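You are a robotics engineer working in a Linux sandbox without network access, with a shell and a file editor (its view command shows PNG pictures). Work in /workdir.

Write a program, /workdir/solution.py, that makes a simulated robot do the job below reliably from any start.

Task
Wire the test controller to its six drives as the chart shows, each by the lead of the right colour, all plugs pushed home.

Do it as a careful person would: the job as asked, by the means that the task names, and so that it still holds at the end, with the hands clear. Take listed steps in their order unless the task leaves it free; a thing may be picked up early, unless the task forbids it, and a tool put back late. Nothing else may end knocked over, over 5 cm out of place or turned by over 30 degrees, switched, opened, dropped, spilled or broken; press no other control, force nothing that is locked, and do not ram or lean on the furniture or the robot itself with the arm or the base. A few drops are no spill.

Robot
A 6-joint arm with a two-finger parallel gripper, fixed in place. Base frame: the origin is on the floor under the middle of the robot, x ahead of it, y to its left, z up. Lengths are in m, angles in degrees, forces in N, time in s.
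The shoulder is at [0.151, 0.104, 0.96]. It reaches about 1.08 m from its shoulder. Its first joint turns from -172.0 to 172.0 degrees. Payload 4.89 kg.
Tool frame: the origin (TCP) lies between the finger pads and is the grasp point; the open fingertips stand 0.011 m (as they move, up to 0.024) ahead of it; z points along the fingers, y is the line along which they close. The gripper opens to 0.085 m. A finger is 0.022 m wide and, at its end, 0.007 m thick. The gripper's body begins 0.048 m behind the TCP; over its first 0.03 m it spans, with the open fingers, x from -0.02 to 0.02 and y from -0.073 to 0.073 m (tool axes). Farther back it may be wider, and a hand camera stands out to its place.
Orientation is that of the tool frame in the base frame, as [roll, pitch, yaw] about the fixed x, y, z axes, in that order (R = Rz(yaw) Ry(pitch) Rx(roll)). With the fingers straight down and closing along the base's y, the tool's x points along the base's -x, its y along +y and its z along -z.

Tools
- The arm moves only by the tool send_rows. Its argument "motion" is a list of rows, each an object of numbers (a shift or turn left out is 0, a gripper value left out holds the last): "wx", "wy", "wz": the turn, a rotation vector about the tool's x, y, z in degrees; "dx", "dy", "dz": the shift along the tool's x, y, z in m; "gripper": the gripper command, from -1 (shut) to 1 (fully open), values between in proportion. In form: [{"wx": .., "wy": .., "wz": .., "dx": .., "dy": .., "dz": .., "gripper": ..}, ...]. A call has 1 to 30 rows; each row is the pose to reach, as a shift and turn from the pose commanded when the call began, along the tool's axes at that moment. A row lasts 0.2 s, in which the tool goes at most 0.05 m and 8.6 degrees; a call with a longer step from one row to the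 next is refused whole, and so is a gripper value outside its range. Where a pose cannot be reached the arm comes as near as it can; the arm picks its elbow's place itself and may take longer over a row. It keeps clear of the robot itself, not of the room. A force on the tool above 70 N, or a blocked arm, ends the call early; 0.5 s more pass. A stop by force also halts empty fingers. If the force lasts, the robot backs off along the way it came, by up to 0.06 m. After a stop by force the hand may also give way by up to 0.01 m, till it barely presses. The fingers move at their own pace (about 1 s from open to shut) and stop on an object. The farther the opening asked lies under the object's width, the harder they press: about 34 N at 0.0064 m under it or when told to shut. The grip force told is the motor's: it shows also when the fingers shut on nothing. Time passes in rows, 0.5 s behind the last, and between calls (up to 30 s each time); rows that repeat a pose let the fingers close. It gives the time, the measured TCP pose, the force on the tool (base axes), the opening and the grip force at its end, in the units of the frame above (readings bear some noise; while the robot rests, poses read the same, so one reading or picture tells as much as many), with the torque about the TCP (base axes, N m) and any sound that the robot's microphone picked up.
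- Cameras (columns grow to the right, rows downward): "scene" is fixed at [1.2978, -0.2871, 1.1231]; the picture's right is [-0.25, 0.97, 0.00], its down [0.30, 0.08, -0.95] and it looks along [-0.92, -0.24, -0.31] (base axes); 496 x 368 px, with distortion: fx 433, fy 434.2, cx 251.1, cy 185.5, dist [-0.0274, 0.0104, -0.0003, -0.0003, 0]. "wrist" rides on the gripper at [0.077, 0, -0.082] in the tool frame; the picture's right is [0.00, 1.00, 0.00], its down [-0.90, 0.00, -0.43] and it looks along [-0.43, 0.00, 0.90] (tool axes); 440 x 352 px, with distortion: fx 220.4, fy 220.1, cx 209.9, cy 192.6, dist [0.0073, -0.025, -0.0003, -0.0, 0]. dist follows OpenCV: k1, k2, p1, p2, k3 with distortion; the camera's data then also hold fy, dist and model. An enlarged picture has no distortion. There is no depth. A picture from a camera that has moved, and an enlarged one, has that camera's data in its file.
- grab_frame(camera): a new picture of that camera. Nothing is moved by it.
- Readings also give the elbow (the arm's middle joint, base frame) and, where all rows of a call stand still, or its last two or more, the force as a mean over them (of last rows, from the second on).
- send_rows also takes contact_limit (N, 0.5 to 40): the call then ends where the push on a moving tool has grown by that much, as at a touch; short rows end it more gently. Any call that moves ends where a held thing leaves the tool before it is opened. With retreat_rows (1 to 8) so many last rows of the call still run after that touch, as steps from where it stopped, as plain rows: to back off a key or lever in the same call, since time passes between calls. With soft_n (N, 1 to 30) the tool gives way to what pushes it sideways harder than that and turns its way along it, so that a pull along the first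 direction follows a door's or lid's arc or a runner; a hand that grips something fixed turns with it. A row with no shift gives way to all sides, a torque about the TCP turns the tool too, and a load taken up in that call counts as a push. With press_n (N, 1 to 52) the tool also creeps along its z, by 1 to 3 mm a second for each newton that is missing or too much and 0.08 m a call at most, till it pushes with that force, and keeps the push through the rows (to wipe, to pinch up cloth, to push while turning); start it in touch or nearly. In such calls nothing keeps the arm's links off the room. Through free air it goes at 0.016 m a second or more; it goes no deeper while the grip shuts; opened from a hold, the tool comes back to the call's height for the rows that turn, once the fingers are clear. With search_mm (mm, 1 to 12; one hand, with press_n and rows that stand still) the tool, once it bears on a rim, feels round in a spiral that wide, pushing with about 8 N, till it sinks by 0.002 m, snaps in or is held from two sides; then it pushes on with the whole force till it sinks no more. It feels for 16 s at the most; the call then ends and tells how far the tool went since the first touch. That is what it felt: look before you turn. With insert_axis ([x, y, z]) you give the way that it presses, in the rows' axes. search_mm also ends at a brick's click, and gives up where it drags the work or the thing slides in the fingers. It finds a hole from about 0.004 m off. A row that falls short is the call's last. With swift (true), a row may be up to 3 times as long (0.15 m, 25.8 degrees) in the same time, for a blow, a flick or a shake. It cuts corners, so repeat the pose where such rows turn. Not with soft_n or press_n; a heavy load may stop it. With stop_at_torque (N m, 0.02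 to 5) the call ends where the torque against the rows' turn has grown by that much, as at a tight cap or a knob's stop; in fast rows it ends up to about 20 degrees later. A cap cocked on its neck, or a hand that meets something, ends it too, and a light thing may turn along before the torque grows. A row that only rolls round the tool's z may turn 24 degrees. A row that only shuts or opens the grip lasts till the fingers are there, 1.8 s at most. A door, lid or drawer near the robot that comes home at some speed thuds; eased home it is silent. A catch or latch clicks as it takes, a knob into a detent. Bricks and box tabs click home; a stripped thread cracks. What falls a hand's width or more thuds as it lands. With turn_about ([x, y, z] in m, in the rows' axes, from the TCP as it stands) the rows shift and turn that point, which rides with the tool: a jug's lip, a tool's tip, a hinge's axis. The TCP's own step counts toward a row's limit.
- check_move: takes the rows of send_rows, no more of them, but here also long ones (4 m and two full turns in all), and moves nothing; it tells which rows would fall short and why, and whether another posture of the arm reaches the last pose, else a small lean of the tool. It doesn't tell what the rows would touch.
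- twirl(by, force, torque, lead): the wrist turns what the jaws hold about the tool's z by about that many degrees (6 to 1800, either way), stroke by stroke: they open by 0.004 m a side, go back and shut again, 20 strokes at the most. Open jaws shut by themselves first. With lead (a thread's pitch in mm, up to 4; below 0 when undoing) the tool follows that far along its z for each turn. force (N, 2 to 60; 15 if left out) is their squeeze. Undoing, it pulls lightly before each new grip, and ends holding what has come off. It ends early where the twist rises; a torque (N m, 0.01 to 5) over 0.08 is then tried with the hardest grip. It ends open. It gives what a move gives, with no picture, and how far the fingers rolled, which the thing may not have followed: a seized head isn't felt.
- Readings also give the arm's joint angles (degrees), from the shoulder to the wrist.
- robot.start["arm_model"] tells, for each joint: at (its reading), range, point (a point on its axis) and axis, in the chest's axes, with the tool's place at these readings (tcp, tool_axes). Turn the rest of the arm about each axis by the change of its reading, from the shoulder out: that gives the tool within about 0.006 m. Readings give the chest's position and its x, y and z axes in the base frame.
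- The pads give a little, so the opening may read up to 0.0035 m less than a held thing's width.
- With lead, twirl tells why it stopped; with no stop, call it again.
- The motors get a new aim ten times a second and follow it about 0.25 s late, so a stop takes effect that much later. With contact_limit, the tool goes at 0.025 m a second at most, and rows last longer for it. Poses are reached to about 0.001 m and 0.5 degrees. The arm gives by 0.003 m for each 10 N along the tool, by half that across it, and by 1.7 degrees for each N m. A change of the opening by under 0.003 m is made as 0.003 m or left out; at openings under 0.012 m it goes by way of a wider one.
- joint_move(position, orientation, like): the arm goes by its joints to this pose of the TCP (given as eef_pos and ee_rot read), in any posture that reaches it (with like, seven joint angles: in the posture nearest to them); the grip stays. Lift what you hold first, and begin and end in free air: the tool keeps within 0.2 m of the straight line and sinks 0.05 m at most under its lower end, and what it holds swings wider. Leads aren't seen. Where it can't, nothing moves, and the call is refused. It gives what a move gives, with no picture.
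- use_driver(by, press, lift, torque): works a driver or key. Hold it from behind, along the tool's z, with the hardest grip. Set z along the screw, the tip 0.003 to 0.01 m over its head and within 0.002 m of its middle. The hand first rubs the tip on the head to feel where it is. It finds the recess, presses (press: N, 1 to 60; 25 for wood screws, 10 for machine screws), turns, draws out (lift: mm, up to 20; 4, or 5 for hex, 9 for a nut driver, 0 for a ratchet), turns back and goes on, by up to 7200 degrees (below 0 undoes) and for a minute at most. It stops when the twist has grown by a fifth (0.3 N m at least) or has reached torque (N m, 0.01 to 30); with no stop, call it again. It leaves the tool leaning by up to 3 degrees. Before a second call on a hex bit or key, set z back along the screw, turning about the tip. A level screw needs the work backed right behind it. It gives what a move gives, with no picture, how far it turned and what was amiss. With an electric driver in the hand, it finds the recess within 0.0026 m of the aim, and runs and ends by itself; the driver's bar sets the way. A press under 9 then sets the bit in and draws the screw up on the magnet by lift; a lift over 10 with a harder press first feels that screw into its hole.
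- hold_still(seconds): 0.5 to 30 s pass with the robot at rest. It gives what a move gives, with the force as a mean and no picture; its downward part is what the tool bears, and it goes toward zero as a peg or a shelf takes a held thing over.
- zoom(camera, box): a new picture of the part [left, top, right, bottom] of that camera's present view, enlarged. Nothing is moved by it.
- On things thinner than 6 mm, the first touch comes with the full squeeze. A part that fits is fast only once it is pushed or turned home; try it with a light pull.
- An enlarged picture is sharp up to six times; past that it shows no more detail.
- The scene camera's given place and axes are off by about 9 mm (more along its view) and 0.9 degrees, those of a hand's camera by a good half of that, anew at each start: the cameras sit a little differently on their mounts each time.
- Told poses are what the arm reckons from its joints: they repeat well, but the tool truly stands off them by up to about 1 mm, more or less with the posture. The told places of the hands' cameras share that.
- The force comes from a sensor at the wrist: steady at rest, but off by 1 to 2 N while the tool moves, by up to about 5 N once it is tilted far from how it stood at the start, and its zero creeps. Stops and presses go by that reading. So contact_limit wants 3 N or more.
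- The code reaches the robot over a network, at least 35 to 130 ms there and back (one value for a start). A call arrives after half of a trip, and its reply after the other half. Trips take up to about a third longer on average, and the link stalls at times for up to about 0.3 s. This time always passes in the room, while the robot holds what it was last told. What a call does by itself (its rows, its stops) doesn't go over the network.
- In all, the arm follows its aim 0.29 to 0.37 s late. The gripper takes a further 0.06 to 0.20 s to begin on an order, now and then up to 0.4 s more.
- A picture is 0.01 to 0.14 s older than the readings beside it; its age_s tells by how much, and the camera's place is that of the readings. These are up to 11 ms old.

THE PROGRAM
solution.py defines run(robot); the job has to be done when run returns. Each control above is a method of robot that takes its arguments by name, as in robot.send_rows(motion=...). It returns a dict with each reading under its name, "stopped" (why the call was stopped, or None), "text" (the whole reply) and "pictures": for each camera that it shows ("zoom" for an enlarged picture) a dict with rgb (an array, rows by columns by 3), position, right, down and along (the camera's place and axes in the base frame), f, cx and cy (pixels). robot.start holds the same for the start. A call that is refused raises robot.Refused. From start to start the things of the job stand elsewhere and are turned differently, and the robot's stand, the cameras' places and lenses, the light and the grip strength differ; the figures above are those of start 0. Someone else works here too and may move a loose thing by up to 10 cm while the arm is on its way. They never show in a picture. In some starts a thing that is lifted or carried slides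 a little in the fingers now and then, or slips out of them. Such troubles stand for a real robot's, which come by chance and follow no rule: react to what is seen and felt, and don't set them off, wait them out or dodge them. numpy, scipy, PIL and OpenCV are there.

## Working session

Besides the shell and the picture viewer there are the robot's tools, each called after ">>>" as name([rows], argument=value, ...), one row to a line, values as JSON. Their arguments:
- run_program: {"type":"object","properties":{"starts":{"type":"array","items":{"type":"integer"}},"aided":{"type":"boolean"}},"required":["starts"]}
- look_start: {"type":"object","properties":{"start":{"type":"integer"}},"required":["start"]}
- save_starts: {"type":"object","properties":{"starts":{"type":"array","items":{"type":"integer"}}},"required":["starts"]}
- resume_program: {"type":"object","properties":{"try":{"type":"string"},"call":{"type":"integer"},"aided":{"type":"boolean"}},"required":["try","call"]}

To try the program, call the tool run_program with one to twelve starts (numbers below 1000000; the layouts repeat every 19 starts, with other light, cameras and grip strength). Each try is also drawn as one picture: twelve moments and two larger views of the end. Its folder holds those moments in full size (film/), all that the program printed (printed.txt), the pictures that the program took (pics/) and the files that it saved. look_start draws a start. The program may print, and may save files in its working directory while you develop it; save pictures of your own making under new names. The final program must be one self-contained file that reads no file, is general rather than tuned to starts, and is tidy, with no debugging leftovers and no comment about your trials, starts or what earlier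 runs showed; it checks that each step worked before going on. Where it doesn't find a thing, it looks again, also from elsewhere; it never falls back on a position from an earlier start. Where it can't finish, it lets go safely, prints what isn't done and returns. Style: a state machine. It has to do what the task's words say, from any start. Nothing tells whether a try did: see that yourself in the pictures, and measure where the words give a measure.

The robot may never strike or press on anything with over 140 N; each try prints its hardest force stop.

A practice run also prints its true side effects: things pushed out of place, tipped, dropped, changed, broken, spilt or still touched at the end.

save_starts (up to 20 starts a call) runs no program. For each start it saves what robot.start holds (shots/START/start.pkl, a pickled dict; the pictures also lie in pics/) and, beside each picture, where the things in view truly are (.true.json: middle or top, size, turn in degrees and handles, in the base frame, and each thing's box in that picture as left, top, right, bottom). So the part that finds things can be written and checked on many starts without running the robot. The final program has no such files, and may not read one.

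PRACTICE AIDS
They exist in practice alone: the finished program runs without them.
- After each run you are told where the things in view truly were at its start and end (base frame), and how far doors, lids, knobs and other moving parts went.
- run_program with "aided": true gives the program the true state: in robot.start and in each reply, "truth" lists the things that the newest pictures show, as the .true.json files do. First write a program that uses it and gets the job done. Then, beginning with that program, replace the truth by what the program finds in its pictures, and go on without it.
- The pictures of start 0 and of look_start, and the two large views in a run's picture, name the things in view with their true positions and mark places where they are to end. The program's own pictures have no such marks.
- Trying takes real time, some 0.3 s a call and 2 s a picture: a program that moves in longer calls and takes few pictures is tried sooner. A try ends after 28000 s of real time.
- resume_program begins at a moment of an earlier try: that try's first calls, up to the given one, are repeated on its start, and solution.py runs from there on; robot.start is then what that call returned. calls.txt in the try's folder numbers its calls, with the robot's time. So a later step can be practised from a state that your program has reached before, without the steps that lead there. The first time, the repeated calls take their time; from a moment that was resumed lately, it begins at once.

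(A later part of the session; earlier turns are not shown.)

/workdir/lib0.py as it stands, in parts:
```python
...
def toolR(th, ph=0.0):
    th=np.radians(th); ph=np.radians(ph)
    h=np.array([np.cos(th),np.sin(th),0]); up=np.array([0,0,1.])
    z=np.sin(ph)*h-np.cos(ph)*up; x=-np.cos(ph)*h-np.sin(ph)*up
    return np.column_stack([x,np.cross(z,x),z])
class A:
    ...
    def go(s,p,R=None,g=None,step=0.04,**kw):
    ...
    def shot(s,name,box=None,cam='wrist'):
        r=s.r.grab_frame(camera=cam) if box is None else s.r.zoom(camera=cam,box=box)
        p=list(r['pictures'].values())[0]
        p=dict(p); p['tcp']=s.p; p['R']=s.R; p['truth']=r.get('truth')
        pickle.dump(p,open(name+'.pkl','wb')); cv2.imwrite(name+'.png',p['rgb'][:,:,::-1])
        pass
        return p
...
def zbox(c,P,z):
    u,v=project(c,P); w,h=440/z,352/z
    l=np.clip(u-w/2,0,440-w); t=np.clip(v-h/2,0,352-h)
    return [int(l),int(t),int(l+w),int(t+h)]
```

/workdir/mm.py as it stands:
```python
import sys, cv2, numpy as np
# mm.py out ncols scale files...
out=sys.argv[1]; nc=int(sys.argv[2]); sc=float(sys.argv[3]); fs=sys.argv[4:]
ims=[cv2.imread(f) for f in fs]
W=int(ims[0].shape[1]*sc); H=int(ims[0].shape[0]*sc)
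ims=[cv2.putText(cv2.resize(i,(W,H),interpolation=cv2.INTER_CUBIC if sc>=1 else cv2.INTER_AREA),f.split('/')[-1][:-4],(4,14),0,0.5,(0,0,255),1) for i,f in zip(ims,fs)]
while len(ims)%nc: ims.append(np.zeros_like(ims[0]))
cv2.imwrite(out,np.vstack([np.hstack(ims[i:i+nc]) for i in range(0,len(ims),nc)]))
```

View /workdir/tmp/v.png

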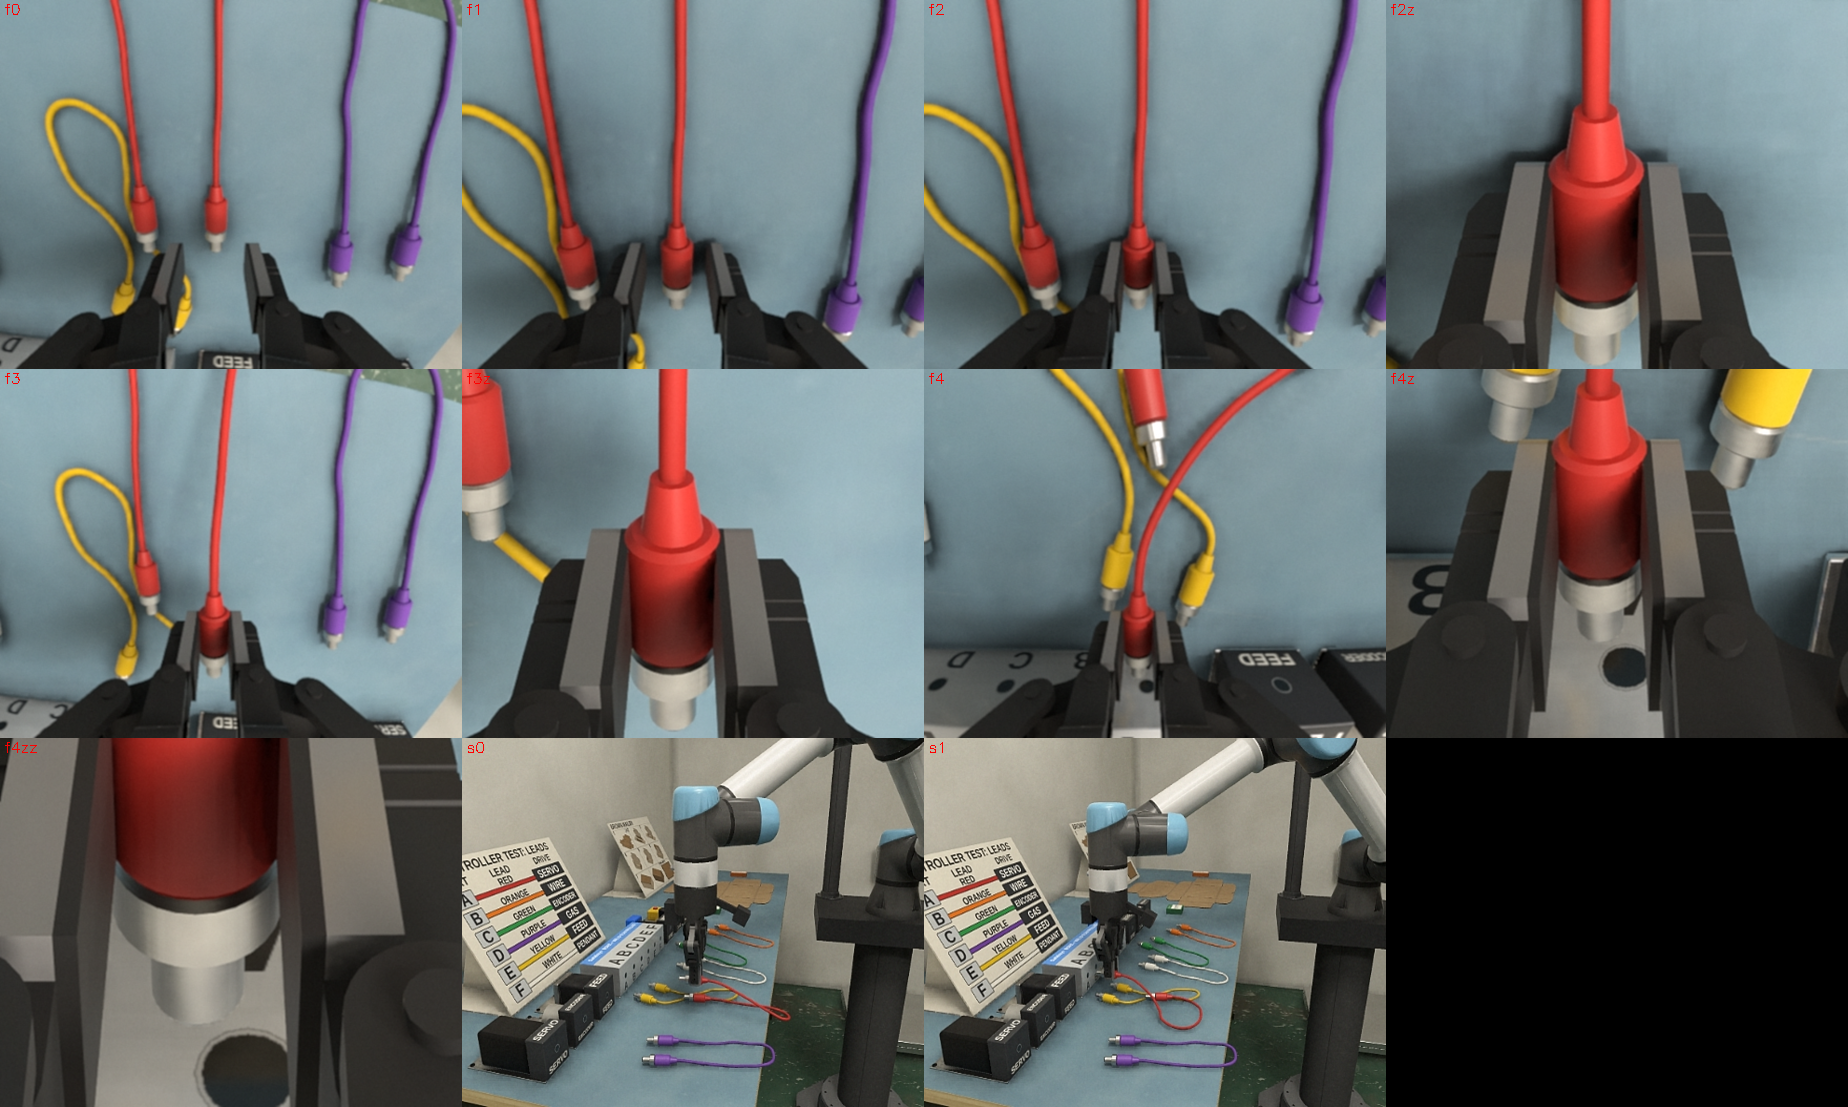

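```bash
cd /workdir; cat runs/005_start0/calls.txt | tail -6; cat lib0.py > solution.py; cat >> solution.py <<'E'
def G(gap): return gap/0.085*2-1
def T(r):
    print({k:v for k,v in r.items() if k in('t','eef_pos','ee_rot','ft_force','mean force','ft_torque','finger_gap','grip_force','stopped')}, [l for l in r['text'].split('\n') if not any(l.startswith(k) for k in ['t:','eef','ee_','ft_','finger_','grip_','joint','elbow','chest','mean force'])])
def run(robot):
    a=A(robot)
    a.go(a.p+[0.005,0,0])
    S=np.array([0.5924,-0.6209,0.781])
    c=a.shot('g0'); a.shot('g0z',zbox(c,S+[0,0.025,0],4))
    r=a.go(a.p+[0,-0.04,0],step=0.002,contact_limit=4); T(r)
    a.shot('g1z',zbox(c,a.p+[0,-0.025,-0.019],4))
    r=robot.send_rows(motion=[{}]*5,press_n=30,search_mm=4,insert_axis=[-1,0,0]); a.last=r; T(r)
    a.shot('g2z',zbox(c,np.array(c['tcp'])+[0,-0.015,-0.019],4))
    r=robot.hold_still(seconds=0.5); a.last=r; T(r)
    r=a.go(a.p+[0,0.003,0],step=0.001); T(r)
    r=a.go(a.p+[0,0.002,0],step=0.001); T(r)
    r=a.go(a.p+[0,0.002,0],step=0.001); T(r)
    r=a.go(a.p+[0,0.002,0],step=0.001); T(r)
    r=a.go(a.p+[0,0.002,0],step=0.001); T(r)
    r=a.go(a.p+[0,0.002,0],step=0.001); T(r)
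    r=a.go(a.p+[0,0.002,0],step=0.001); T(r)
    a.shot('g3z',zbox(c,np.array(c['tcp'])+[0,-0.015,-0.019],4))
E
```

```text
15 14.9 s send_rows
16 16.3 s send_rows
17 16.4 s grab_frame
18 16.5 s zoom
19 16.6 s zoom
20 16.8 s grab_frame
```

>>> resume_program(try="005_start0", call=20, aided=true)

```text
start 0: the program ran to its end; ended at 43 s after 16 calls; force stops 0; side effects: rig red lead a is still touched; picture: runs/006_start0/film.png
truly, at the start (base frame, m): red lead middle [0.61, -0.352, 0.743]; red plug middle [0.647, -0.459, 0.748], turned -174.0 degrees; red plug middle [0.595, -0.465, 0.748], turned -174.0 degrees; green lead middle [0.356, -0.459, 0.743]; green plug middle [0.329, -0.569, 0.748], turned 153.0 degrees; green plug middle [0.283, -0.546, 0.748], turned 153.0 degrees; yellow lead middle [0.577, -0.46, 0.743]; yellow plug middle [0.623, -0.566, 0.748], turned 166.0 degrees; yellow plug middle [0.572, -0.553, 0.748], turned 166.0 degrees; orange lead middle [0.225, -0.405, 0.743]; orange plug middle [0.204, -0.516, 0.748], turned 156.0 degrees; orange plug middle [0.157, -0.495, 0.748], turned 156.0 degrees; purple lead middle [0.75, -0.373, 0.743]; purple plug middle [0.8, -0.474, 0.748], turned -167.0 degrees; purple plug middle [0.75, -0.486, 0.748], turned -167.0 degrees; white lead middle [0.452, -0.411, 0.743]
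truly, at the end (base frame, m): red lead middle [0.635, -0.45, 0.753]; red plug middle [0.593, -0.59, 0.776], turned 180.0 degrees; red plug middle [0.591, -0.466, 0.748], turned -167.0 degrees; green lead middle [0.356, -0.459, 0.743]; green plug middle [0.329, -0.569, 0.748], turned 153.0 degrees; green plug middle [0.283, -0.546, 0.748], turned 153.0 degrees; yellow lead middle [0.576, -0.461, 0.743]; yellow plug middle [0.623, -0.566, 0.748], turned 167.0 degrees; yellow plug middle [0.572, -0.553, 0.748], turned 166.0 degrees; orange lead middle [0.225, -0.405, 0.743]; orange plug middle [0.204, -0.516, 0.748], turned 156.0 degrees; orange plug middle [0.157, -0.495, 0.748], turned 156.0 degrees; purple lead middle [0.75, -0.373, 0.743]; purple plug middle [0.8, -0.474, 0.748], turned -167.0 degrees; purple plug middle [0.75, -0.486, 0.748], turned -167.0 degrees; white lead middle [0.452, -0.411, 0.743]
[0.5934, -0.6022, 0.7955], 'ee_rot': [-179.1, -4.8, 89.7], 'ft_force': [0.2, -4.2, -1.8], 'ft_torque': [-0.12, 0.01, 0.01], 'finger_gap': 0.016, 'grip_force': 33.9} []
go [ 0.5934 -0.6002  0.7955] -> [0.5932, -0.6019, 0.7956] [-179.2, -4.6, 89.8] [2.1, -8.7, -2.8] [-0.15, 0.05, 0.04] 0.016 34.0 None [-58.6, 55.5, 0.0, 58.0, 109.2, 88.3, 31.6] []
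{'stopped': None, 't': 34.8, 'eef_pos': [0.5932, -0.6019, 0.7956], 'ee_rot': [-179.2, -4.6, 89.8], 'ft_force': [2.1, -8.7, -2.8], 'ft_torque': [-0.15, 0.05, 0.04], 'finger_gap': 0.016, 'grip_force': 34.0} []
go [ 0.5932 -0.5999  0.7956] -> [0.5934, -0.5998, 0.7956] [-179.2, -4.6, 89.8] [2.4, -9.2, -3.1] [-0.08, 0.02, 0.05] 0.016 34.0 None [-58.5, 55.3, 0.0, 58.5, 109.4, 88.3, 31.6] []
{'stopped': None, 't': 36.3, 'eef_pos': [0.5934, -0.5998, 0.7956], 'ee_rot': [-179.2, -4.6, 89.8], 'ft_force': [2.4, -9.2, -3.1], 'ft_torque': [-0.08, 0.02, 0.05], 'finger_gap': 0.016, 'grip_force': 34.0} []
go [ 0.5934 -0.5978  0.7956] -> [0.5933, -0.5953, 0.7958] [-179.2, -4.9, 89.8] [1.9, -3.8, -1.5] [0.13, 0.0, 0.04] 0.016 33.3 None [-58.4, 54.9, 0.0, 59.0, 109.3, 88.1, 31.7] []
{'stopped': None, 't': 37.9, 'eef_pos': [0.5933, -0.5953, 0.7958], 'ee_rot': [-179.2, -4.9, 89.8], 'ft_force': [1.9, -3.8, -1.5], 'ft_torque': [0.13, 0.0, 0.04], 'finger_gap': 0.016, 'grip_force': 33.3} []
go [ 0.5933 -0.5933  0.7958] -> [0.5934, -0.5921, 0.7958] [-179.0, -5.0, 89.7] [-0.1, -0.3, 0.0] [0.07, 0.04, -0.03] 0.016 34.1 None [-58.2, 54.7, 0.0, 59.4, 109.3, 88.1, 31.9] []
{'stopped': None, 't': 39.5, 'eef_pos': [0.5934, -0.5921, 0.7958], 'ee_rot': [-179.0, -5.0, 89.7], 'ft_force': [-0.1, -0.3, 0.0], 'ft_torque': [0.07, 0.04, -0.03], 'finger_gap': 0.016, 'grip_force': 34.1} ['heard: pop']
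go [ 0.5934 -0.5901  0.7958] -> [0.5931, -0.5901, 0.795] [-179.1, -5.1, 89.7] [0.5, -0.5, -0.4] [0.08, 0.07, -0.02] 0.016 33.8 None [-58.2, 54.5, 0.0, 59.9, 109.7, 88.1, 32.0] []
{'stopped': None, 't': 41.0, 'eef_pos': [0.5931, -0.5901, 0.795], 'ee_rot': [-179.1, -5.1, 89.7], 'ft_force': [0.5, -0.5, -0.4], 'ft_torque': [0.08, 0.07, -0.02], 'finger_gap': 0.016, 'grip_force': 33.8} []
go [ 0.5931 -0.5881  0.795 ] -> [0.5934, -0.5877, 0.7948] [-179.1, -5.1, 89.7] [0.6, -0.9, 0.3] [0.12, 0.07, -0.01] 0.016 34.2 None [-58.1, 54.4, 0.0, 60.3, 109.9, 88.1, 32.1] []
{'stopped': None, 't': 42.5, 'eef_pos': [0.5934, -0.5877, 0.7948], 'ee_rot': [-179.1, -5.1, 89.7], 'ft_force': [0.6, -0.9, 0.3], 'ft_torque': [0.12, 0.07, -0.01], 'finger_gap': 0.016, 'grip_force': 34.2} []
```

```bash
cd /workdir/runs/006*; grep -v "^go" printed.txt | cut -c1-600; python3 ../../mm.py ../../tmp/v.png 4 1.0 g0z.png g1z.png g2z.png g3z.png
```

```text
{'stopped': "stopped in row 13: the force on the tool changed by as much as was asked; the commanded pose now lies on the row's line, as far along as the tool got", 't': 21.3, 'eef_pos': [0.5929, -0.5879, 0.8], 'ee_rot': [179.9, 0.2, 90.1], 'ft_force': [1.0, 0.6, -0.5], 'ft_torque': [-0.07, 0.14, -0.02], 'finger_gap': 0.016, 'grip_force': 33.8} ["stopped in row 13: the force on the tool changed by as much as was asked; the commanded pose now lies on the row's line, as far along as the tool got"]
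{'stopped': 'stopped in row 5: it sank and bears again, or is held from two sides; the commanded pose is now the measured one', 't': 30.3, 'eef_pos': [0.5934, -0.6023, 0.7956], 'ee_rot': [-179.1, -5.1, 89.8], 'ft_force': [0.7, 1.5, -1.0], 'mean force': [0.39, 9.59, 0.69], 'ft_torque': [0.02, 0.04, 0.01], 'finger_gap': 0.016, 'grip_force': 34.0} ['the tool went since the first touch: [0.0004, -0.0145, -0.0046]', 'heard: snap', 'stopped in row 5: it sank and bears again, or is held from two sides; the commanded pose is now the measured one']
{'stopped': None, 't': 31.5, 'eef_pos': [0.5934, -0.6023, 0.7956], 'ee_rot': [-179.0, -5.1, 89.7], 'ft_force': [-0.7, 3.5, -0.1], 'mean force': [-0.58, 3.79, -0.18], 'ft_torque': [0.01, 0.06, -0.02], 'finger_gap': 0.016, 'grip_force': 34.0} []
{'stopped': None, 't': 33.3, 'eef_pos': [0.5934, -0.6022, 0.7955], 'ee_rot': [-179.1, -4.8, 89.7], 'ft_force': [0.2, -4.2, -1.8], 'ft_torque': [-0.12, 0.01, 0.01], 'finger_gap': 0.016, 'grip_force': 33.9} []
{'stopped': None, 't': 34.8, 'eef_pos': [0.5932, -0.6019, 0.7956], 'ee_rot': [-179.2, -4.6, 89.8], 'ft_force': [2.1, -8.7, -2.8], 'ft_torque': [-0.15, 0.05, 0.04], 'finger_gap': 0.016, 'grip_force': 34.0} []
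{'stopped': None, 't': 36.3, 'eef_pos': [0.5934, -0.5998, 0.7956], 'ee_rot': [-179.2, -4.6, 89.8], 'ft_force': [2.4, -9.2, -3.1], 'ft_torque': [-0.08, 0.02, 0.05], 'finger_gap': 0.016, 'grip_force': 34.0} []
{'stopped': None, 't': 37.9, 'eef_pos': [0.5933, -0.5953, 0.7958], 'ee_rot': [-179.2, -4.9, 89.8], 'ft_force': [1.9, -3.8, -1.5], 'ft_torque': [0.13, 0.0, 0.04], 'finger_gap': 0.016, 'grip_force': 33.3} []
{'stopped': None, 't': 39.5, 'eef_pos': [0.5934, -0.5921, 0.7958], 'ee_rot': [-179.0, -5.0, 89.7], 'ft_force': [-0.1, -0.3, 0.0], 'ft_torque': [0.07, 0.04, -0.03], 'finger_gap': 0.016, 'grip_force': 34.1} ['heard: pop']
{'stopped': None, 't': 41.0, 'eef_pos': [0.5931, -0.5901, 0.795], 'ee_rot': [-179.1, -5.1, 89.7], 'ft_force': [0.5, -0.5, -0.4], 'ft_torque': [0.08, 0.07, -0.02], 'finger_gap': 0.016, 'grip_force': 33.8} []
{'stopped': None, 't': 42.5, 'eef_pos': [0.5934, -0.5877, 0.7948], 'ee_rot': [-179.1, -5.1, 89.7], 'ft_force': [0.6, -0.9, 0.3], 'ft_torque': [0.12, 0.07, -0.01], 'finger_gap': 0.016, 'grip_force': 34.2} []
```

View /workdir/tmp/v.png

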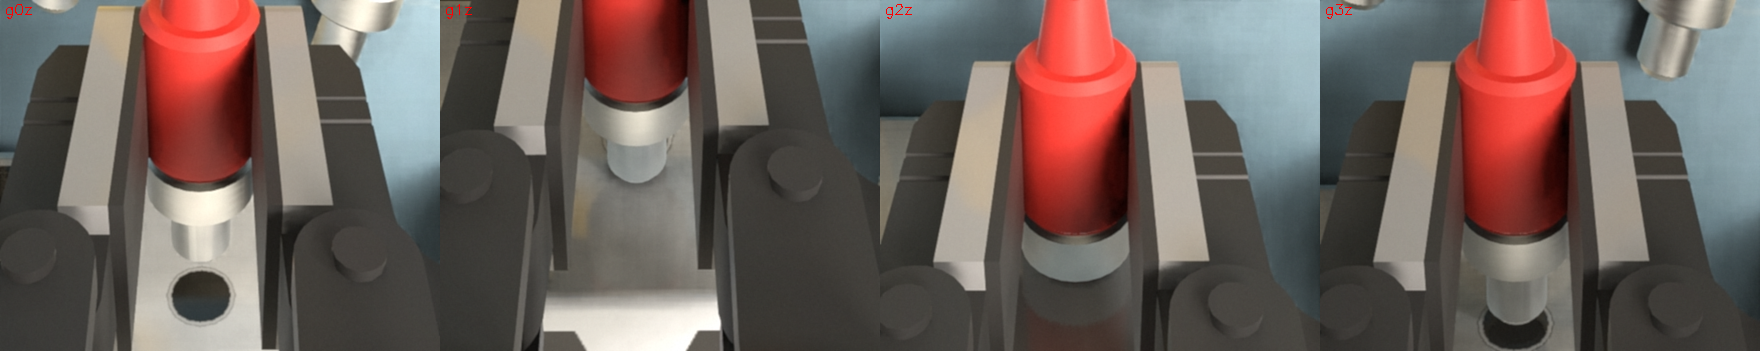

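```bash
cd /workdir; cat lib0.py > solution.py; cat >> solution.py <<'E'
def run(robot):
    a=A(robot)
    ax=np.array(robot.start['arm_model']['point'][0][:2])
    d=a.p[:2]-ax; az=np.degrees(np.arctan2(d[1],d[0]))
    p=np.r_[ax+0.47*d/np.linalg.norm(d),1.2]
    a.go(p,toolR(az))
    r=robot.grab_frame(camera='wrist'); print(list(r))
    a.shot('look')
E
```

```text
(no output)
```

>>> run_program(starts=[101,102,103,104,105,106,107,108])

```text
start 101: the program ran to its end; ended at 2 s after 3 calls; force stops 0; side effects: none; picture: runs/007_start101/film.png
truly, at the start (base frame, m): red lead middle [0.469, -0.317, 0.743]; red plug middle [0.525, -0.417, 0.748], turned -164.0 degrees; red plug middle [0.475, -0.431, 0.748], turned -164.0 degrees; green lead middle [0.142, -0.349, 0.743]; green plug middle [0.178, -0.457, 0.748], turned -175.0 degrees; green plug middle [0.126, -0.462, 0.748], turned -175.0 degrees; yellow lead middle [0.351, -0.391, 0.743]; yellow plug middle [0.385, -0.5, 0.748], turned -176.0 degrees; yellow plug middle [0.333, -0.503, 0.748], turned -176.0 degrees; orange lead middle [0.01, -0.309, 0.743]; orange plug middle [0.057, -0.412, 0.748], turned -169.0 degrees; orange plug middle [0.006, -0.422, 0.748], turned -169.0 degrees; purple lead middle [0.662, -0.395, 0.743]; purple plug middle [0.652, -0.508, 0.748], turned 161.0 degrees; purple plug middle [0.603, -0.491, 0.748], turned 161.0 degrees; white lead middle [0.224, -0.399, 0.743]
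truly, at the end (base frame, m): red lead middle [0.469, -0.317, 0.743]; red plug middle [0.525, -0.417, 0.748], turned -164.0 degrees; red plug middle [0.475, -0.431, 0.748], turned -164.0 degrees; green lead middle [0.142, -0.349, 0.743]; green plug middle [0.178, -0.457, 0.748], turned -175.0 degrees; green plug middle [0.126, -0.462, 0.748], turned -175.0 degrees; yellow lead middle [0.351, -0.391, 0.743]; yellow plug middle [0.385, -0.5, 0.748], turned -176.0 degrees; yellow plug middle [0.333, -0.503, 0.748], turned -176.0 degrees; orange lead middle [0.01, -0.309, 0.743]; orange plug middle [0.057, -0.412, 0.748], turned -169.0 degrees; orange plug middle [0.006, -0.422, 0.748], turned -169.0 degrees; purple lead middle [0.662, -0.395, 0.743]; purple plug middle [0.652, -0.508, 0.748], turned 161.0 degrees; purple plug middle [0.603, -0.491, 0.748], turned 161.0 degrees; white lead middle [0.224, -0.399, 0.743]
go [ 0.5192 -0.1002  1.2   ] -> [0.5193, -0.1, 1.1997] [179.7, 0.0, 167.6] [-0.4, -0.1, -0.3] [0.02, -0.05, -0.02] 0.0851 0.1 None [-29.0, -5.0, 0.0, 86.4, 81.4, 89.7, -16.6] []
['stopped', 'text', 'taken', 'pictures']

start 102: the program ran to its end; ended at 3 s after 3 calls; force stops 0; side effects: none; picture: runs/007_start102/film.png
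truly, at the start (base frame, m): red lead middle [0.229, 0.652, 0.742]; red plug middle [0.343, 0.647, 0.748], turned -105.0 degrees; red plug middle [0.33, 0.599, 0.748], turned -103.0 degrees; green lead middle [0.292, 0.336, 0.743]; green plug middle [0.399, 0.374, 0.748], turned -83.0 degrees; green plug middle [0.405, 0.323, 0.748], turned -83.0 degrees; yellow lead middle [0.34, 0.557, 0.743]; yellow plug middle [0.45, 0.586, 0.748], turned -89.0 degrees; yellow plug middle [0.451, 0.534, 0.748], turned -89.0 degrees; orange lead middle [0.267, 0.193, 0.743]; orange plug middle [0.364, 0.253, 0.748], turned -71.0 degrees; orange plug middle [0.38, 0.204, 0.748], turned -71.0 degrees; purple lead middle [0.343, 0.879, 0.743]; purple plug middle [0.455, 0.899, 0.748], turned -93.0 degrees; purple plug middle [0.452, 0.847, 0.748], turned -93.0 degrees; white lead middle [0.314, 0.476, 0.743]
truly, at the end (base frame, m): red lead middle [0.229, 0.652, 0.742]; red plug middle [0.343, 0.647, 0.748], turned -105.0 degrees; red plug middle [0.33, 0.599, 0.748], turned -103.0 degrees; green lead middle [0.292, 0.336, 0.743]; green plug middle [0.399, 0.374, 0.748], turned -83.0 degrees; green plug middle [0.405, 0.323, 0.748], turned -83.0 degrees; yellow lead middle [0.34, 0.557, 0.743]; yellow plug middle [0.45, 0.586, 0.748], turned -89.0 degrees; yellow plug middle [0.451, 0.534, 0.748], turned -89.0 degrees; orange lead middle [0.267, 0.193, 0.743]; orange plug middle [0.364, 0.253, 0.748], turned -71.0 degrees; orange plug middle [0.38, 0.204, 0.748], turned -71.0 degrees; purple lead middle [0.343, 0.879, 0.743]; purple plug middle [0.455, 0.899, 0.748], turned -93.0 degrees; purple plug middle [0.452, 0.847, 0.748], turned -93.0 degrees; white lead middle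 [0.314, 0.476, 0.743]
go [0.2156 0.4435 1.2   ] -> [0.2155, 0.4438, 1.2001] [179.9, 0.3, -109.3] [0.0, 0.6, -0.4] [-0.09, 0.0, -0.01] 0.0853 0.0 None [54.0, -5.1, 0.0, 86.6, 81.7, 89.8, -16.7] []
['stopped', 'text', 'taken', 'pictures']

start 103: the program ran to its end; ended at 3 s after 3 calls; force stops 0; side effects: none; picture: runs/007_start103/film.png
truly, at the start (base frame, m): red lead middle [0.738, -0.402, 0.743]; red plug middle [0.717, -0.514, 0.748], turned 156.0 degrees; red plug middle [0.669, -0.493, 0.748], turned 156.0 degrees; green lead middle [0.343, -0.326, 0.743]; green plug middle [0.405, -0.423, 0.748], turned -158.0 degrees; green plug middle [0.357, -0.436, 0.748], turned -160.0 degrees; yellow lead middle [0.601, -0.355, 0.743]; yellow plug middle [0.619, -0.467, 0.748], turned 176.0 degrees; yellow plug middle [0.567, -0.463, 0.748], turned 176.0 degrees; orange lead middle [0.263, -0.364, 0.743]; orange plug middle [0.259, -0.478, 0.748], turned 167.0 degrees; orange plug middle [0.21, -0.463, 0.748], turned 163.0 degrees; purple lead middle [0.854, -0.396, 0.743]; purple plug middle [0.915, -0.491, 0.748], turned -161.0 degrees; purple plug middle [0.866, -0.509, 0.748], turned -161.0 degrees; white lead middle [0.471, -0.382, 0.743]
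truly, at the end (base frame, m): red lead middle [0.738, -0.402, 0.743]; red plug middle [0.717, -0.514, 0.748], turned 156.0 degrees; red plug middle [0.669, -0.493, 0.748], turned 156.0 degrees; green lead middle [0.343, -0.326, 0.743]; green plug middle [0.405, -0.423, 0.748], turned -158.0 degrees; green plug middle [0.357, -0.436, 0.748], turned -160.0 degrees; yellow lead middle [0.601, -0.355, 0.743]; yellow plug middle [0.619, -0.467, 0.748], turned 176.0 degrees; yellow plug middle [0.567, -0.463, 0.748], turned 176.0 degrees; orange lead middle [0.263, -0.364, 0.743]; orange plug middle [0.259, -0.478, 0.748], turned 167.0 degrees; orange plug middle [0.21, -0.463, 0.748], turned 163.0 degrees; purple lead middle [0.854, -0.396, 0.743]; purple plug middle [0.915, -0.491, 0.748], turned -161.0 degrees; purple plug middle [0.866, -0.509, 0.748], turned -161.0 degrees; white lead middle [0.471, -0.382, 0.743]
go [ 0.2101 -0.4454  1.2   ] -> [0.2098, -0.4456, 1.1998] [-179.9, 0.2, 108.6] [0.4, 0.5, -0.2] [-0.05, 0.04, -0.02] 0.0852 0.1 None [-88.0, -5.1, 0.0, 86.6, 81.7, 90.0, -16.5] []
['stopped', 'text', 'taken', 'pictures']

start 104: the program ran to its end; ended at 2 s after 3 calls; force stops 0; side effects: none; picture: runs/007_start104/film.png
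truly, at the start (base frame, m): red lead middle [0.64, -0.343, 0.745]; red plug middle [0.655, -0.456, 0.748], turned 175.0 degrees; red plug middle [0.602, -0.45, 0.748], turned 174.0 degrees; green lead middle [0.247, -0.351, 0.743]; green plug middle [0.261, -0.462, 0.748], turned 176.0 degrees; green plug middle [0.21, -0.459, 0.748], turned 170.0 degrees; yellow lead middle [0.573, -0.391, 0.743]; yellow plug middle [0.536, -0.494, 0.748], turned 144.0 degrees; yellow plug middle [0.489, -0.472, 0.748], turned 146.0 degrees; orange lead middle [0.161, -0.41, 0.743]; orange plug middle [0.126, -0.517, 0.748], turned 148.0 degrees; orange plug middle [0.081, -0.49, 0.748], turned 148.0 degrees; purple lead middle [0.744, -0.295, 0.743]; purple plug middle [0.747, -0.409, 0.748], turned 169.0 degrees; purple plug middle [0.697, -0.398, 0.748], turned 169.0 degrees; white lead middle [0.39, -0.413, 0.743]
truly, at the end (base frame, m): red lead middle [0.64, -0.343, 0.745]; red plug middle [0.655, -0.456, 0.748], turned 175.0 degrees; red plug middle [0.602, -0.45, 0.748], turned 174.0 degrees; green lead middle [0.247, -0.351, 0.743]; green plug middle [0.261, -0.462, 0.748], turned 176.0 degrees; green plug middle [0.21, -0.459, 0.748], turned 170.0 degrees; yellow lead middle [0.573, -0.391, 0.743]; yellow plug middle [0.536, -0.494, 0.748], turned 144.0 degrees; yellow plug middle [0.489, -0.472, 0.748], turned 146.0 degrees; orange lead middle [0.161, -0.41, 0.743]; orange plug middle [0.126, -0.517, 0.748], turned 148.0 degrees; orange plug middle [0.081, -0.49, 0.748], turned 148.0 degrees; purple lead middle [0.744, -0.295, 0.743]; purple plug middle [0.747, -0.409, 0.748], turned 169.0 degrees; purple plug middle [0.697, -0.398, 0.748], turned 169.0 degrees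; white lead middle [0.39, -0.413, 0.743]
go [ 0.525  -0.0682  1.2   ] -> [0.5243, -0.0681, 1.1999] [-179.8, 0.1, 171.6] [0.1, 0.0, -0.4] [0.0, 0.01, -0.01] 0.0853 0.1 None [-24.8, -5.2, 0.0, 86.6, 81.6, 90.2, -16.5] []
['stopped', 'text', 'taken', 'pictures']

start 105: the program ran to its end; ended at 2 s after 3 calls; force stops 0; side effects: none; picture: runs/007_start105/film.png
truly, at the start (base frame, m): red lead middle [0.521, -0.433, 0.743]; red plug middle [0.56, -0.54, 0.748], turned -173.0 degrees; red plug middle [0.508, -0.546, 0.748], turned -173.0 degrees; green lead middle [0.144, -0.456, 0.743]; green plug middle [0.172, -0.566, 0.748], turned -179.0 degrees; green plug middle [0.12, -0.567, 0.748], turned -179.0 degrees; yellow lead middle [0.419, -0.468, 0.743]; yellow plug middle [0.406, -0.58, 0.748], turned 160.0 degrees; yellow plug middle [0.357, -0.563, 0.748], turned 160.0 degrees; orange lead middle [0.08, -0.404, 0.743]; orange plug middle [0.078, -0.517, 0.748], turned 166.0 degrees; orange plug middle [0.028, -0.504, 0.748], turned 166.0 degrees; purple lead middle [0.647, -0.453, 0.743]; purple plug middle [0.653, -0.567, 0.748], turned 170.0 degrees; purple plug middle [0.602, -0.557, 0.748], turned 170.0 degrees; white lead middle [0.231, -0.501, 0.743]
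truly, at the end (base frame, m): red lead middle [0.521, -0.433, 0.743]; red plug middle [0.56, -0.54, 0.748], turned -173.0 degrees; red plug middle [0.508, -0.546, 0.748], turned -173.0 degrees; green lead middle [0.144, -0.456, 0.743]; green plug middle [0.172, -0.566, 0.748], turned -179.0 degrees; green plug middle [0.12, -0.567, 0.748], turned -179.0 degrees; yellow lead middle [0.419, -0.468, 0.743]; yellow plug middle [0.406, -0.58, 0.748], turned 160.0 degrees; yellow plug middle [0.357, -0.563, 0.748], turned 160.0 degrees; orange lead middle [0.08, -0.404, 0.743]; orange plug middle [0.078, -0.517, 0.748], turned 166.0 degrees; orange plug middle [0.028, -0.504, 0.748], turned 166.0 degrees; purple lead middle [0.647, -0.453, 0.743]; purple plug middle [0.653, -0.567, 0.748], turned 170.0 degrees; purple plug middle [0.602, -0.557, 0.748], turned 170.0 degrees; white lead middle [0.231, -0.501, 0.743]
go [ 0.5158 -0.1145  1.2   ] -> [0.5158, -0.114, 1.2004] [179.9, -0.1, 166.1] [-0.7, -0.6, -0.3] [0.09, -0.09, 0.0] 0.0853 0.1 None [-30.7, -5.0, 0.0, 86.3, 81.2, 90.0, -16.8] []
['stopped', 'text', 'taken', 'pictures']

start 106: the program ran to its end; ended at 2 s after 3 calls; force stops 0; side effects: none; picture: runs/007_start106/film.png
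truly, at the start (base frame, m): red lead middle [0.496, -0.462, 0.743]; red plug middle [0.544, -0.566, 0.748], turned -164.0 degrees; red plug middle [0.503, -0.572, 0.748], turned -163.0 degrees; green lead middle [0.14, -0.398, 0.745]; green plug middle [0.137, -0.519, 0.748], turned 167.0 degrees; green plug middle [0.092, -0.491, 0.748], turned 172.0 degrees; yellow lead middle [0.415, -0.417, 0.743]; yellow plug middle [0.43, -0.529, 0.748], turned 174.0 degrees; yellow plug middle [0.379, -0.524, 0.748], turned 174.0 degrees; orange lead middle [0.071, -0.394, 0.744]; orange plug middle [0.041, -0.493, 0.748], turned 146.0 degrees; orange plug middle [-0.009, -0.485, 0.748], turned 149.0 degrees; purple lead middle [0.605, -0.44, 0.743]; purple plug middle [0.684, -0.518, 0.748], turned -146.0 degrees; purple plug middle [0.643, -0.548, 0.748], turned -151.0 degrees; white lead middle [0.248, -0.393, 0.743]
truly, at the end (base frame, m): red lead middle [0.496, -0.462, 0.743]; red plug middle [0.544, -0.566, 0.748], turned -164.0 degrees; red plug middle [0.503, -0.572, 0.748], turned -163.0 degrees; green lead middle [0.14, -0.398, 0.745]; green plug middle [0.137, -0.519, 0.748], turned 167.0 degrees; green plug middle [0.092, -0.491, 0.748], turned 172.0 degrees; yellow lead middle [0.415, -0.417, 0.743]; yellow plug middle [0.43, -0.529, 0.748], turned 174.0 degrees; yellow plug middle [0.379, -0.524, 0.748], turned 174.0 degrees; orange lead middle [0.071, -0.394, 0.744]; orange plug middle [0.041, -0.493, 0.748], turned 146.0 degrees; orange plug middle [-0.009, -0.485, 0.748], turned 149.0 degrees; purple lead middle [0.605, -0.44, 0.743]; purple plug middle [0.684, -0.518, 0.748], turned -146.0 degrees; purple plug middle [0.643, -0.548, 0.748], turned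 -151.0 degrees; white lead middle [0.248, -0.393, 0.743]
go [ 0.5203 -0.0948  1.2   ] -> [0.5207, -0.0945, 1.2002] [180.0, 0.0, 168.3] [0.6, 0.5, -0.4] [-0.07, 0.09, -0.01] 0.0852 0.0 None [-28.1, -5.0, 0.0, 86.3, 81.4, 90.1, -16.4] []
['stopped', 'text', 'taken', 'pictures']

start 107: the program ran to its end; ended at 2 s after 3 calls; force stops 0; side effects: none; picture: runs/007_start107/film.png
truly, at the start (base frame, m): red lead middle [0.555, -0.37, 0.743]; red plug middle [0.612, -0.468, 0.748], turned -163.0 degrees; red plug middle [0.562, -0.484, 0.748], turned -163.0 degrees; green lead middle [0.202, -0.357, 0.745]; green plug middle [0.278, -0.441, 0.748], turned -150.0 degrees; green plug middle [0.234, -0.466, 0.748], turned -152.0 degrees; yellow lead middle [0.476, -0.365, 0.743]; yellow plug middle [0.496, -0.477, 0.748], turned 177.0 degrees; yellow plug middle [0.444, -0.474, 0.748], turned 177.0 degrees; orange lead middle [0.146, -0.386, 0.745]; orange plug middle [0.112, -0.496, 0.748], turned 149.0 degrees; orange plug middle [0.069, -0.468, 0.748], turned 149.0 degrees; purple lead middle [0.751, -0.38, 0.743]; purple plug middle [0.799, -0.483, 0.748], turned -168.0 degrees; purple plug middle [0.748, -0.493, 0.748], turned -168.0 degrees; white lead middle [0.332, -0.348, 0.743]
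truly, at the end (base frame, m): red lead middle [0.555, -0.37, 0.743]; red plug middle [0.612, -0.468, 0.748], turned -163.0 degrees; red plug middle [0.562, -0.484, 0.748], turned -163.0 degrees; green lead middle [0.202, -0.357, 0.745]; green plug middle [0.278, -0.441, 0.748], turned -150.0 degrees; green plug middle [0.234, -0.466, 0.748], turned -152.0 degrees; yellow lead middle [0.476, -0.365, 0.743]; yellow plug middle [0.496, -0.477, 0.748], turned 177.0 degrees; yellow plug middle [0.444, -0.474, 0.748], turned 177.0 degrees; orange lead middle [0.146, -0.386, 0.745]; orange plug middle [0.112, -0.496, 0.748], turned 149.0 degrees; orange plug middle [0.069, -0.468, 0.748], turned 149.0 degrees; purple lead middle [0.751, -0.38, 0.743]; purple plug middle [0.799, -0.483, 0.748], turned -168.0 degrees; purple plug middle [0.748, -0.493, 0.748], turned -168.0 degrees; white lead middle [0.332, -0.348, 0.743]
go [ 0.417  -0.3057  1.2   ] -> [0.4166, -0.3058, 1.1998] [179.9, -0.1, 139.3] [-0.4, -0.4, -0.5] [0.06, -0.06, -0.01] 0.0853 0.1 None [-57.2, -5.0, 0.0, 86.3, 81.2, 89.9, -16.5] []
['stopped', 'text', 'taken', 'pictures']

start 108: the program ran to its end; ended at 2 s after 3 calls; force stops 0; side effects: none; picture: runs/007_start108/film.png
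truly, at the start (base frame, m): red lead middle [0.683, -0.401, 0.746]; red plug middle [0.707, -0.51, 0.748], turned 179.0 degrees; red plug middle [0.655, -0.512, 0.748], turned -180.0 degrees; green lead middle [0.399, -0.333, 0.743]; green plug middle [0.431, -0.447, 0.748], turned -176.0 degrees; green plug middle [0.358, -0.439, 0.748], turned 173.0 degrees; yellow lead middle [0.498, -0.429, 0.743]; yellow plug middle [0.556, -0.527, 0.748], turned -163.0 degrees; yellow plug middle [0.506, -0.542, 0.748], turned -163.0 degrees; orange lead middle [0.115, -0.414, 0.743]; orange plug middle [0.166, -0.516, 0.748], turned -167.0 degrees; orange plug middle [0.115, -0.528, 0.748], turned -167.0 degrees; purple lead middle [0.731, -0.318, 0.742]; purple plug middle [0.773, -0.424, 0.748], turned -171.0 degrees; purple plug middle [0.733, -0.427, 0.749], turned -161.0 degrees; white lead middle [0.374, -0.443, 0.743]
truly, at the end (base frame, m): red lead middle [0.683, -0.401, 0.746]; red plug middle [0.707, -0.51, 0.748], turned 179.0 degrees; red plug middle [0.655, -0.512, 0.748], turned -180.0 degrees; green lead middle [0.399, -0.333, 0.743]; green plug middle [0.431, -0.447, 0.748], turned -176.0 degrees; green plug middle [0.358, -0.439, 0.748], turned 173.0 degrees; yellow lead middle [0.498, -0.429, 0.743]; yellow plug middle [0.556, -0.527, 0.748], turned -163.0 degrees; yellow plug middle [0.506, -0.542, 0.748], turned -163.0 degrees; orange lead middle [0.115, -0.414, 0.743]; orange plug middle [0.166, -0.516, 0.748], turned -167.0 degrees; orange plug middle [0.115, -0.528, 0.748], turned -167.0 degrees; purple lead middle [0.731, -0.318, 0.742]; purple plug middle [0.773, -0.424, 0.748], turned -171.0 degrees; purple plug middle [0.733, -0.427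, 0.749], turned -161.0 degrees; white lead middle [0.374, -0.443, 0.743]
go [ 0.4774 -0.2161  1.2   ] -> [0.4772, -0.2166, 1.2001] [180.0, -0.1, 152.7] [-0.1, -0.2, 0.5] [0.05, -0.01, -0.01] 0.0851 0.1 None [-44.0, -4.9, 0.0, 86.3, 81.3, 90.0, -16.7] []
['stopped', 'text', 'taken', 'pictures']
```

```bash
cd /workdir/runs/; ls; for d in *start10?; do cp $d/look.png ../tmp/$d.png; done; python3 ../mm.py ../tmp/v.png 4 1.0 ../tmp/*start10?.png
```

```text
002_start1
003_start0
004_start0
005_start0
006_start0
007_start101
007_start102
007_start103
007_start104
007_start105
007_start106
007_start107
007_start108
```

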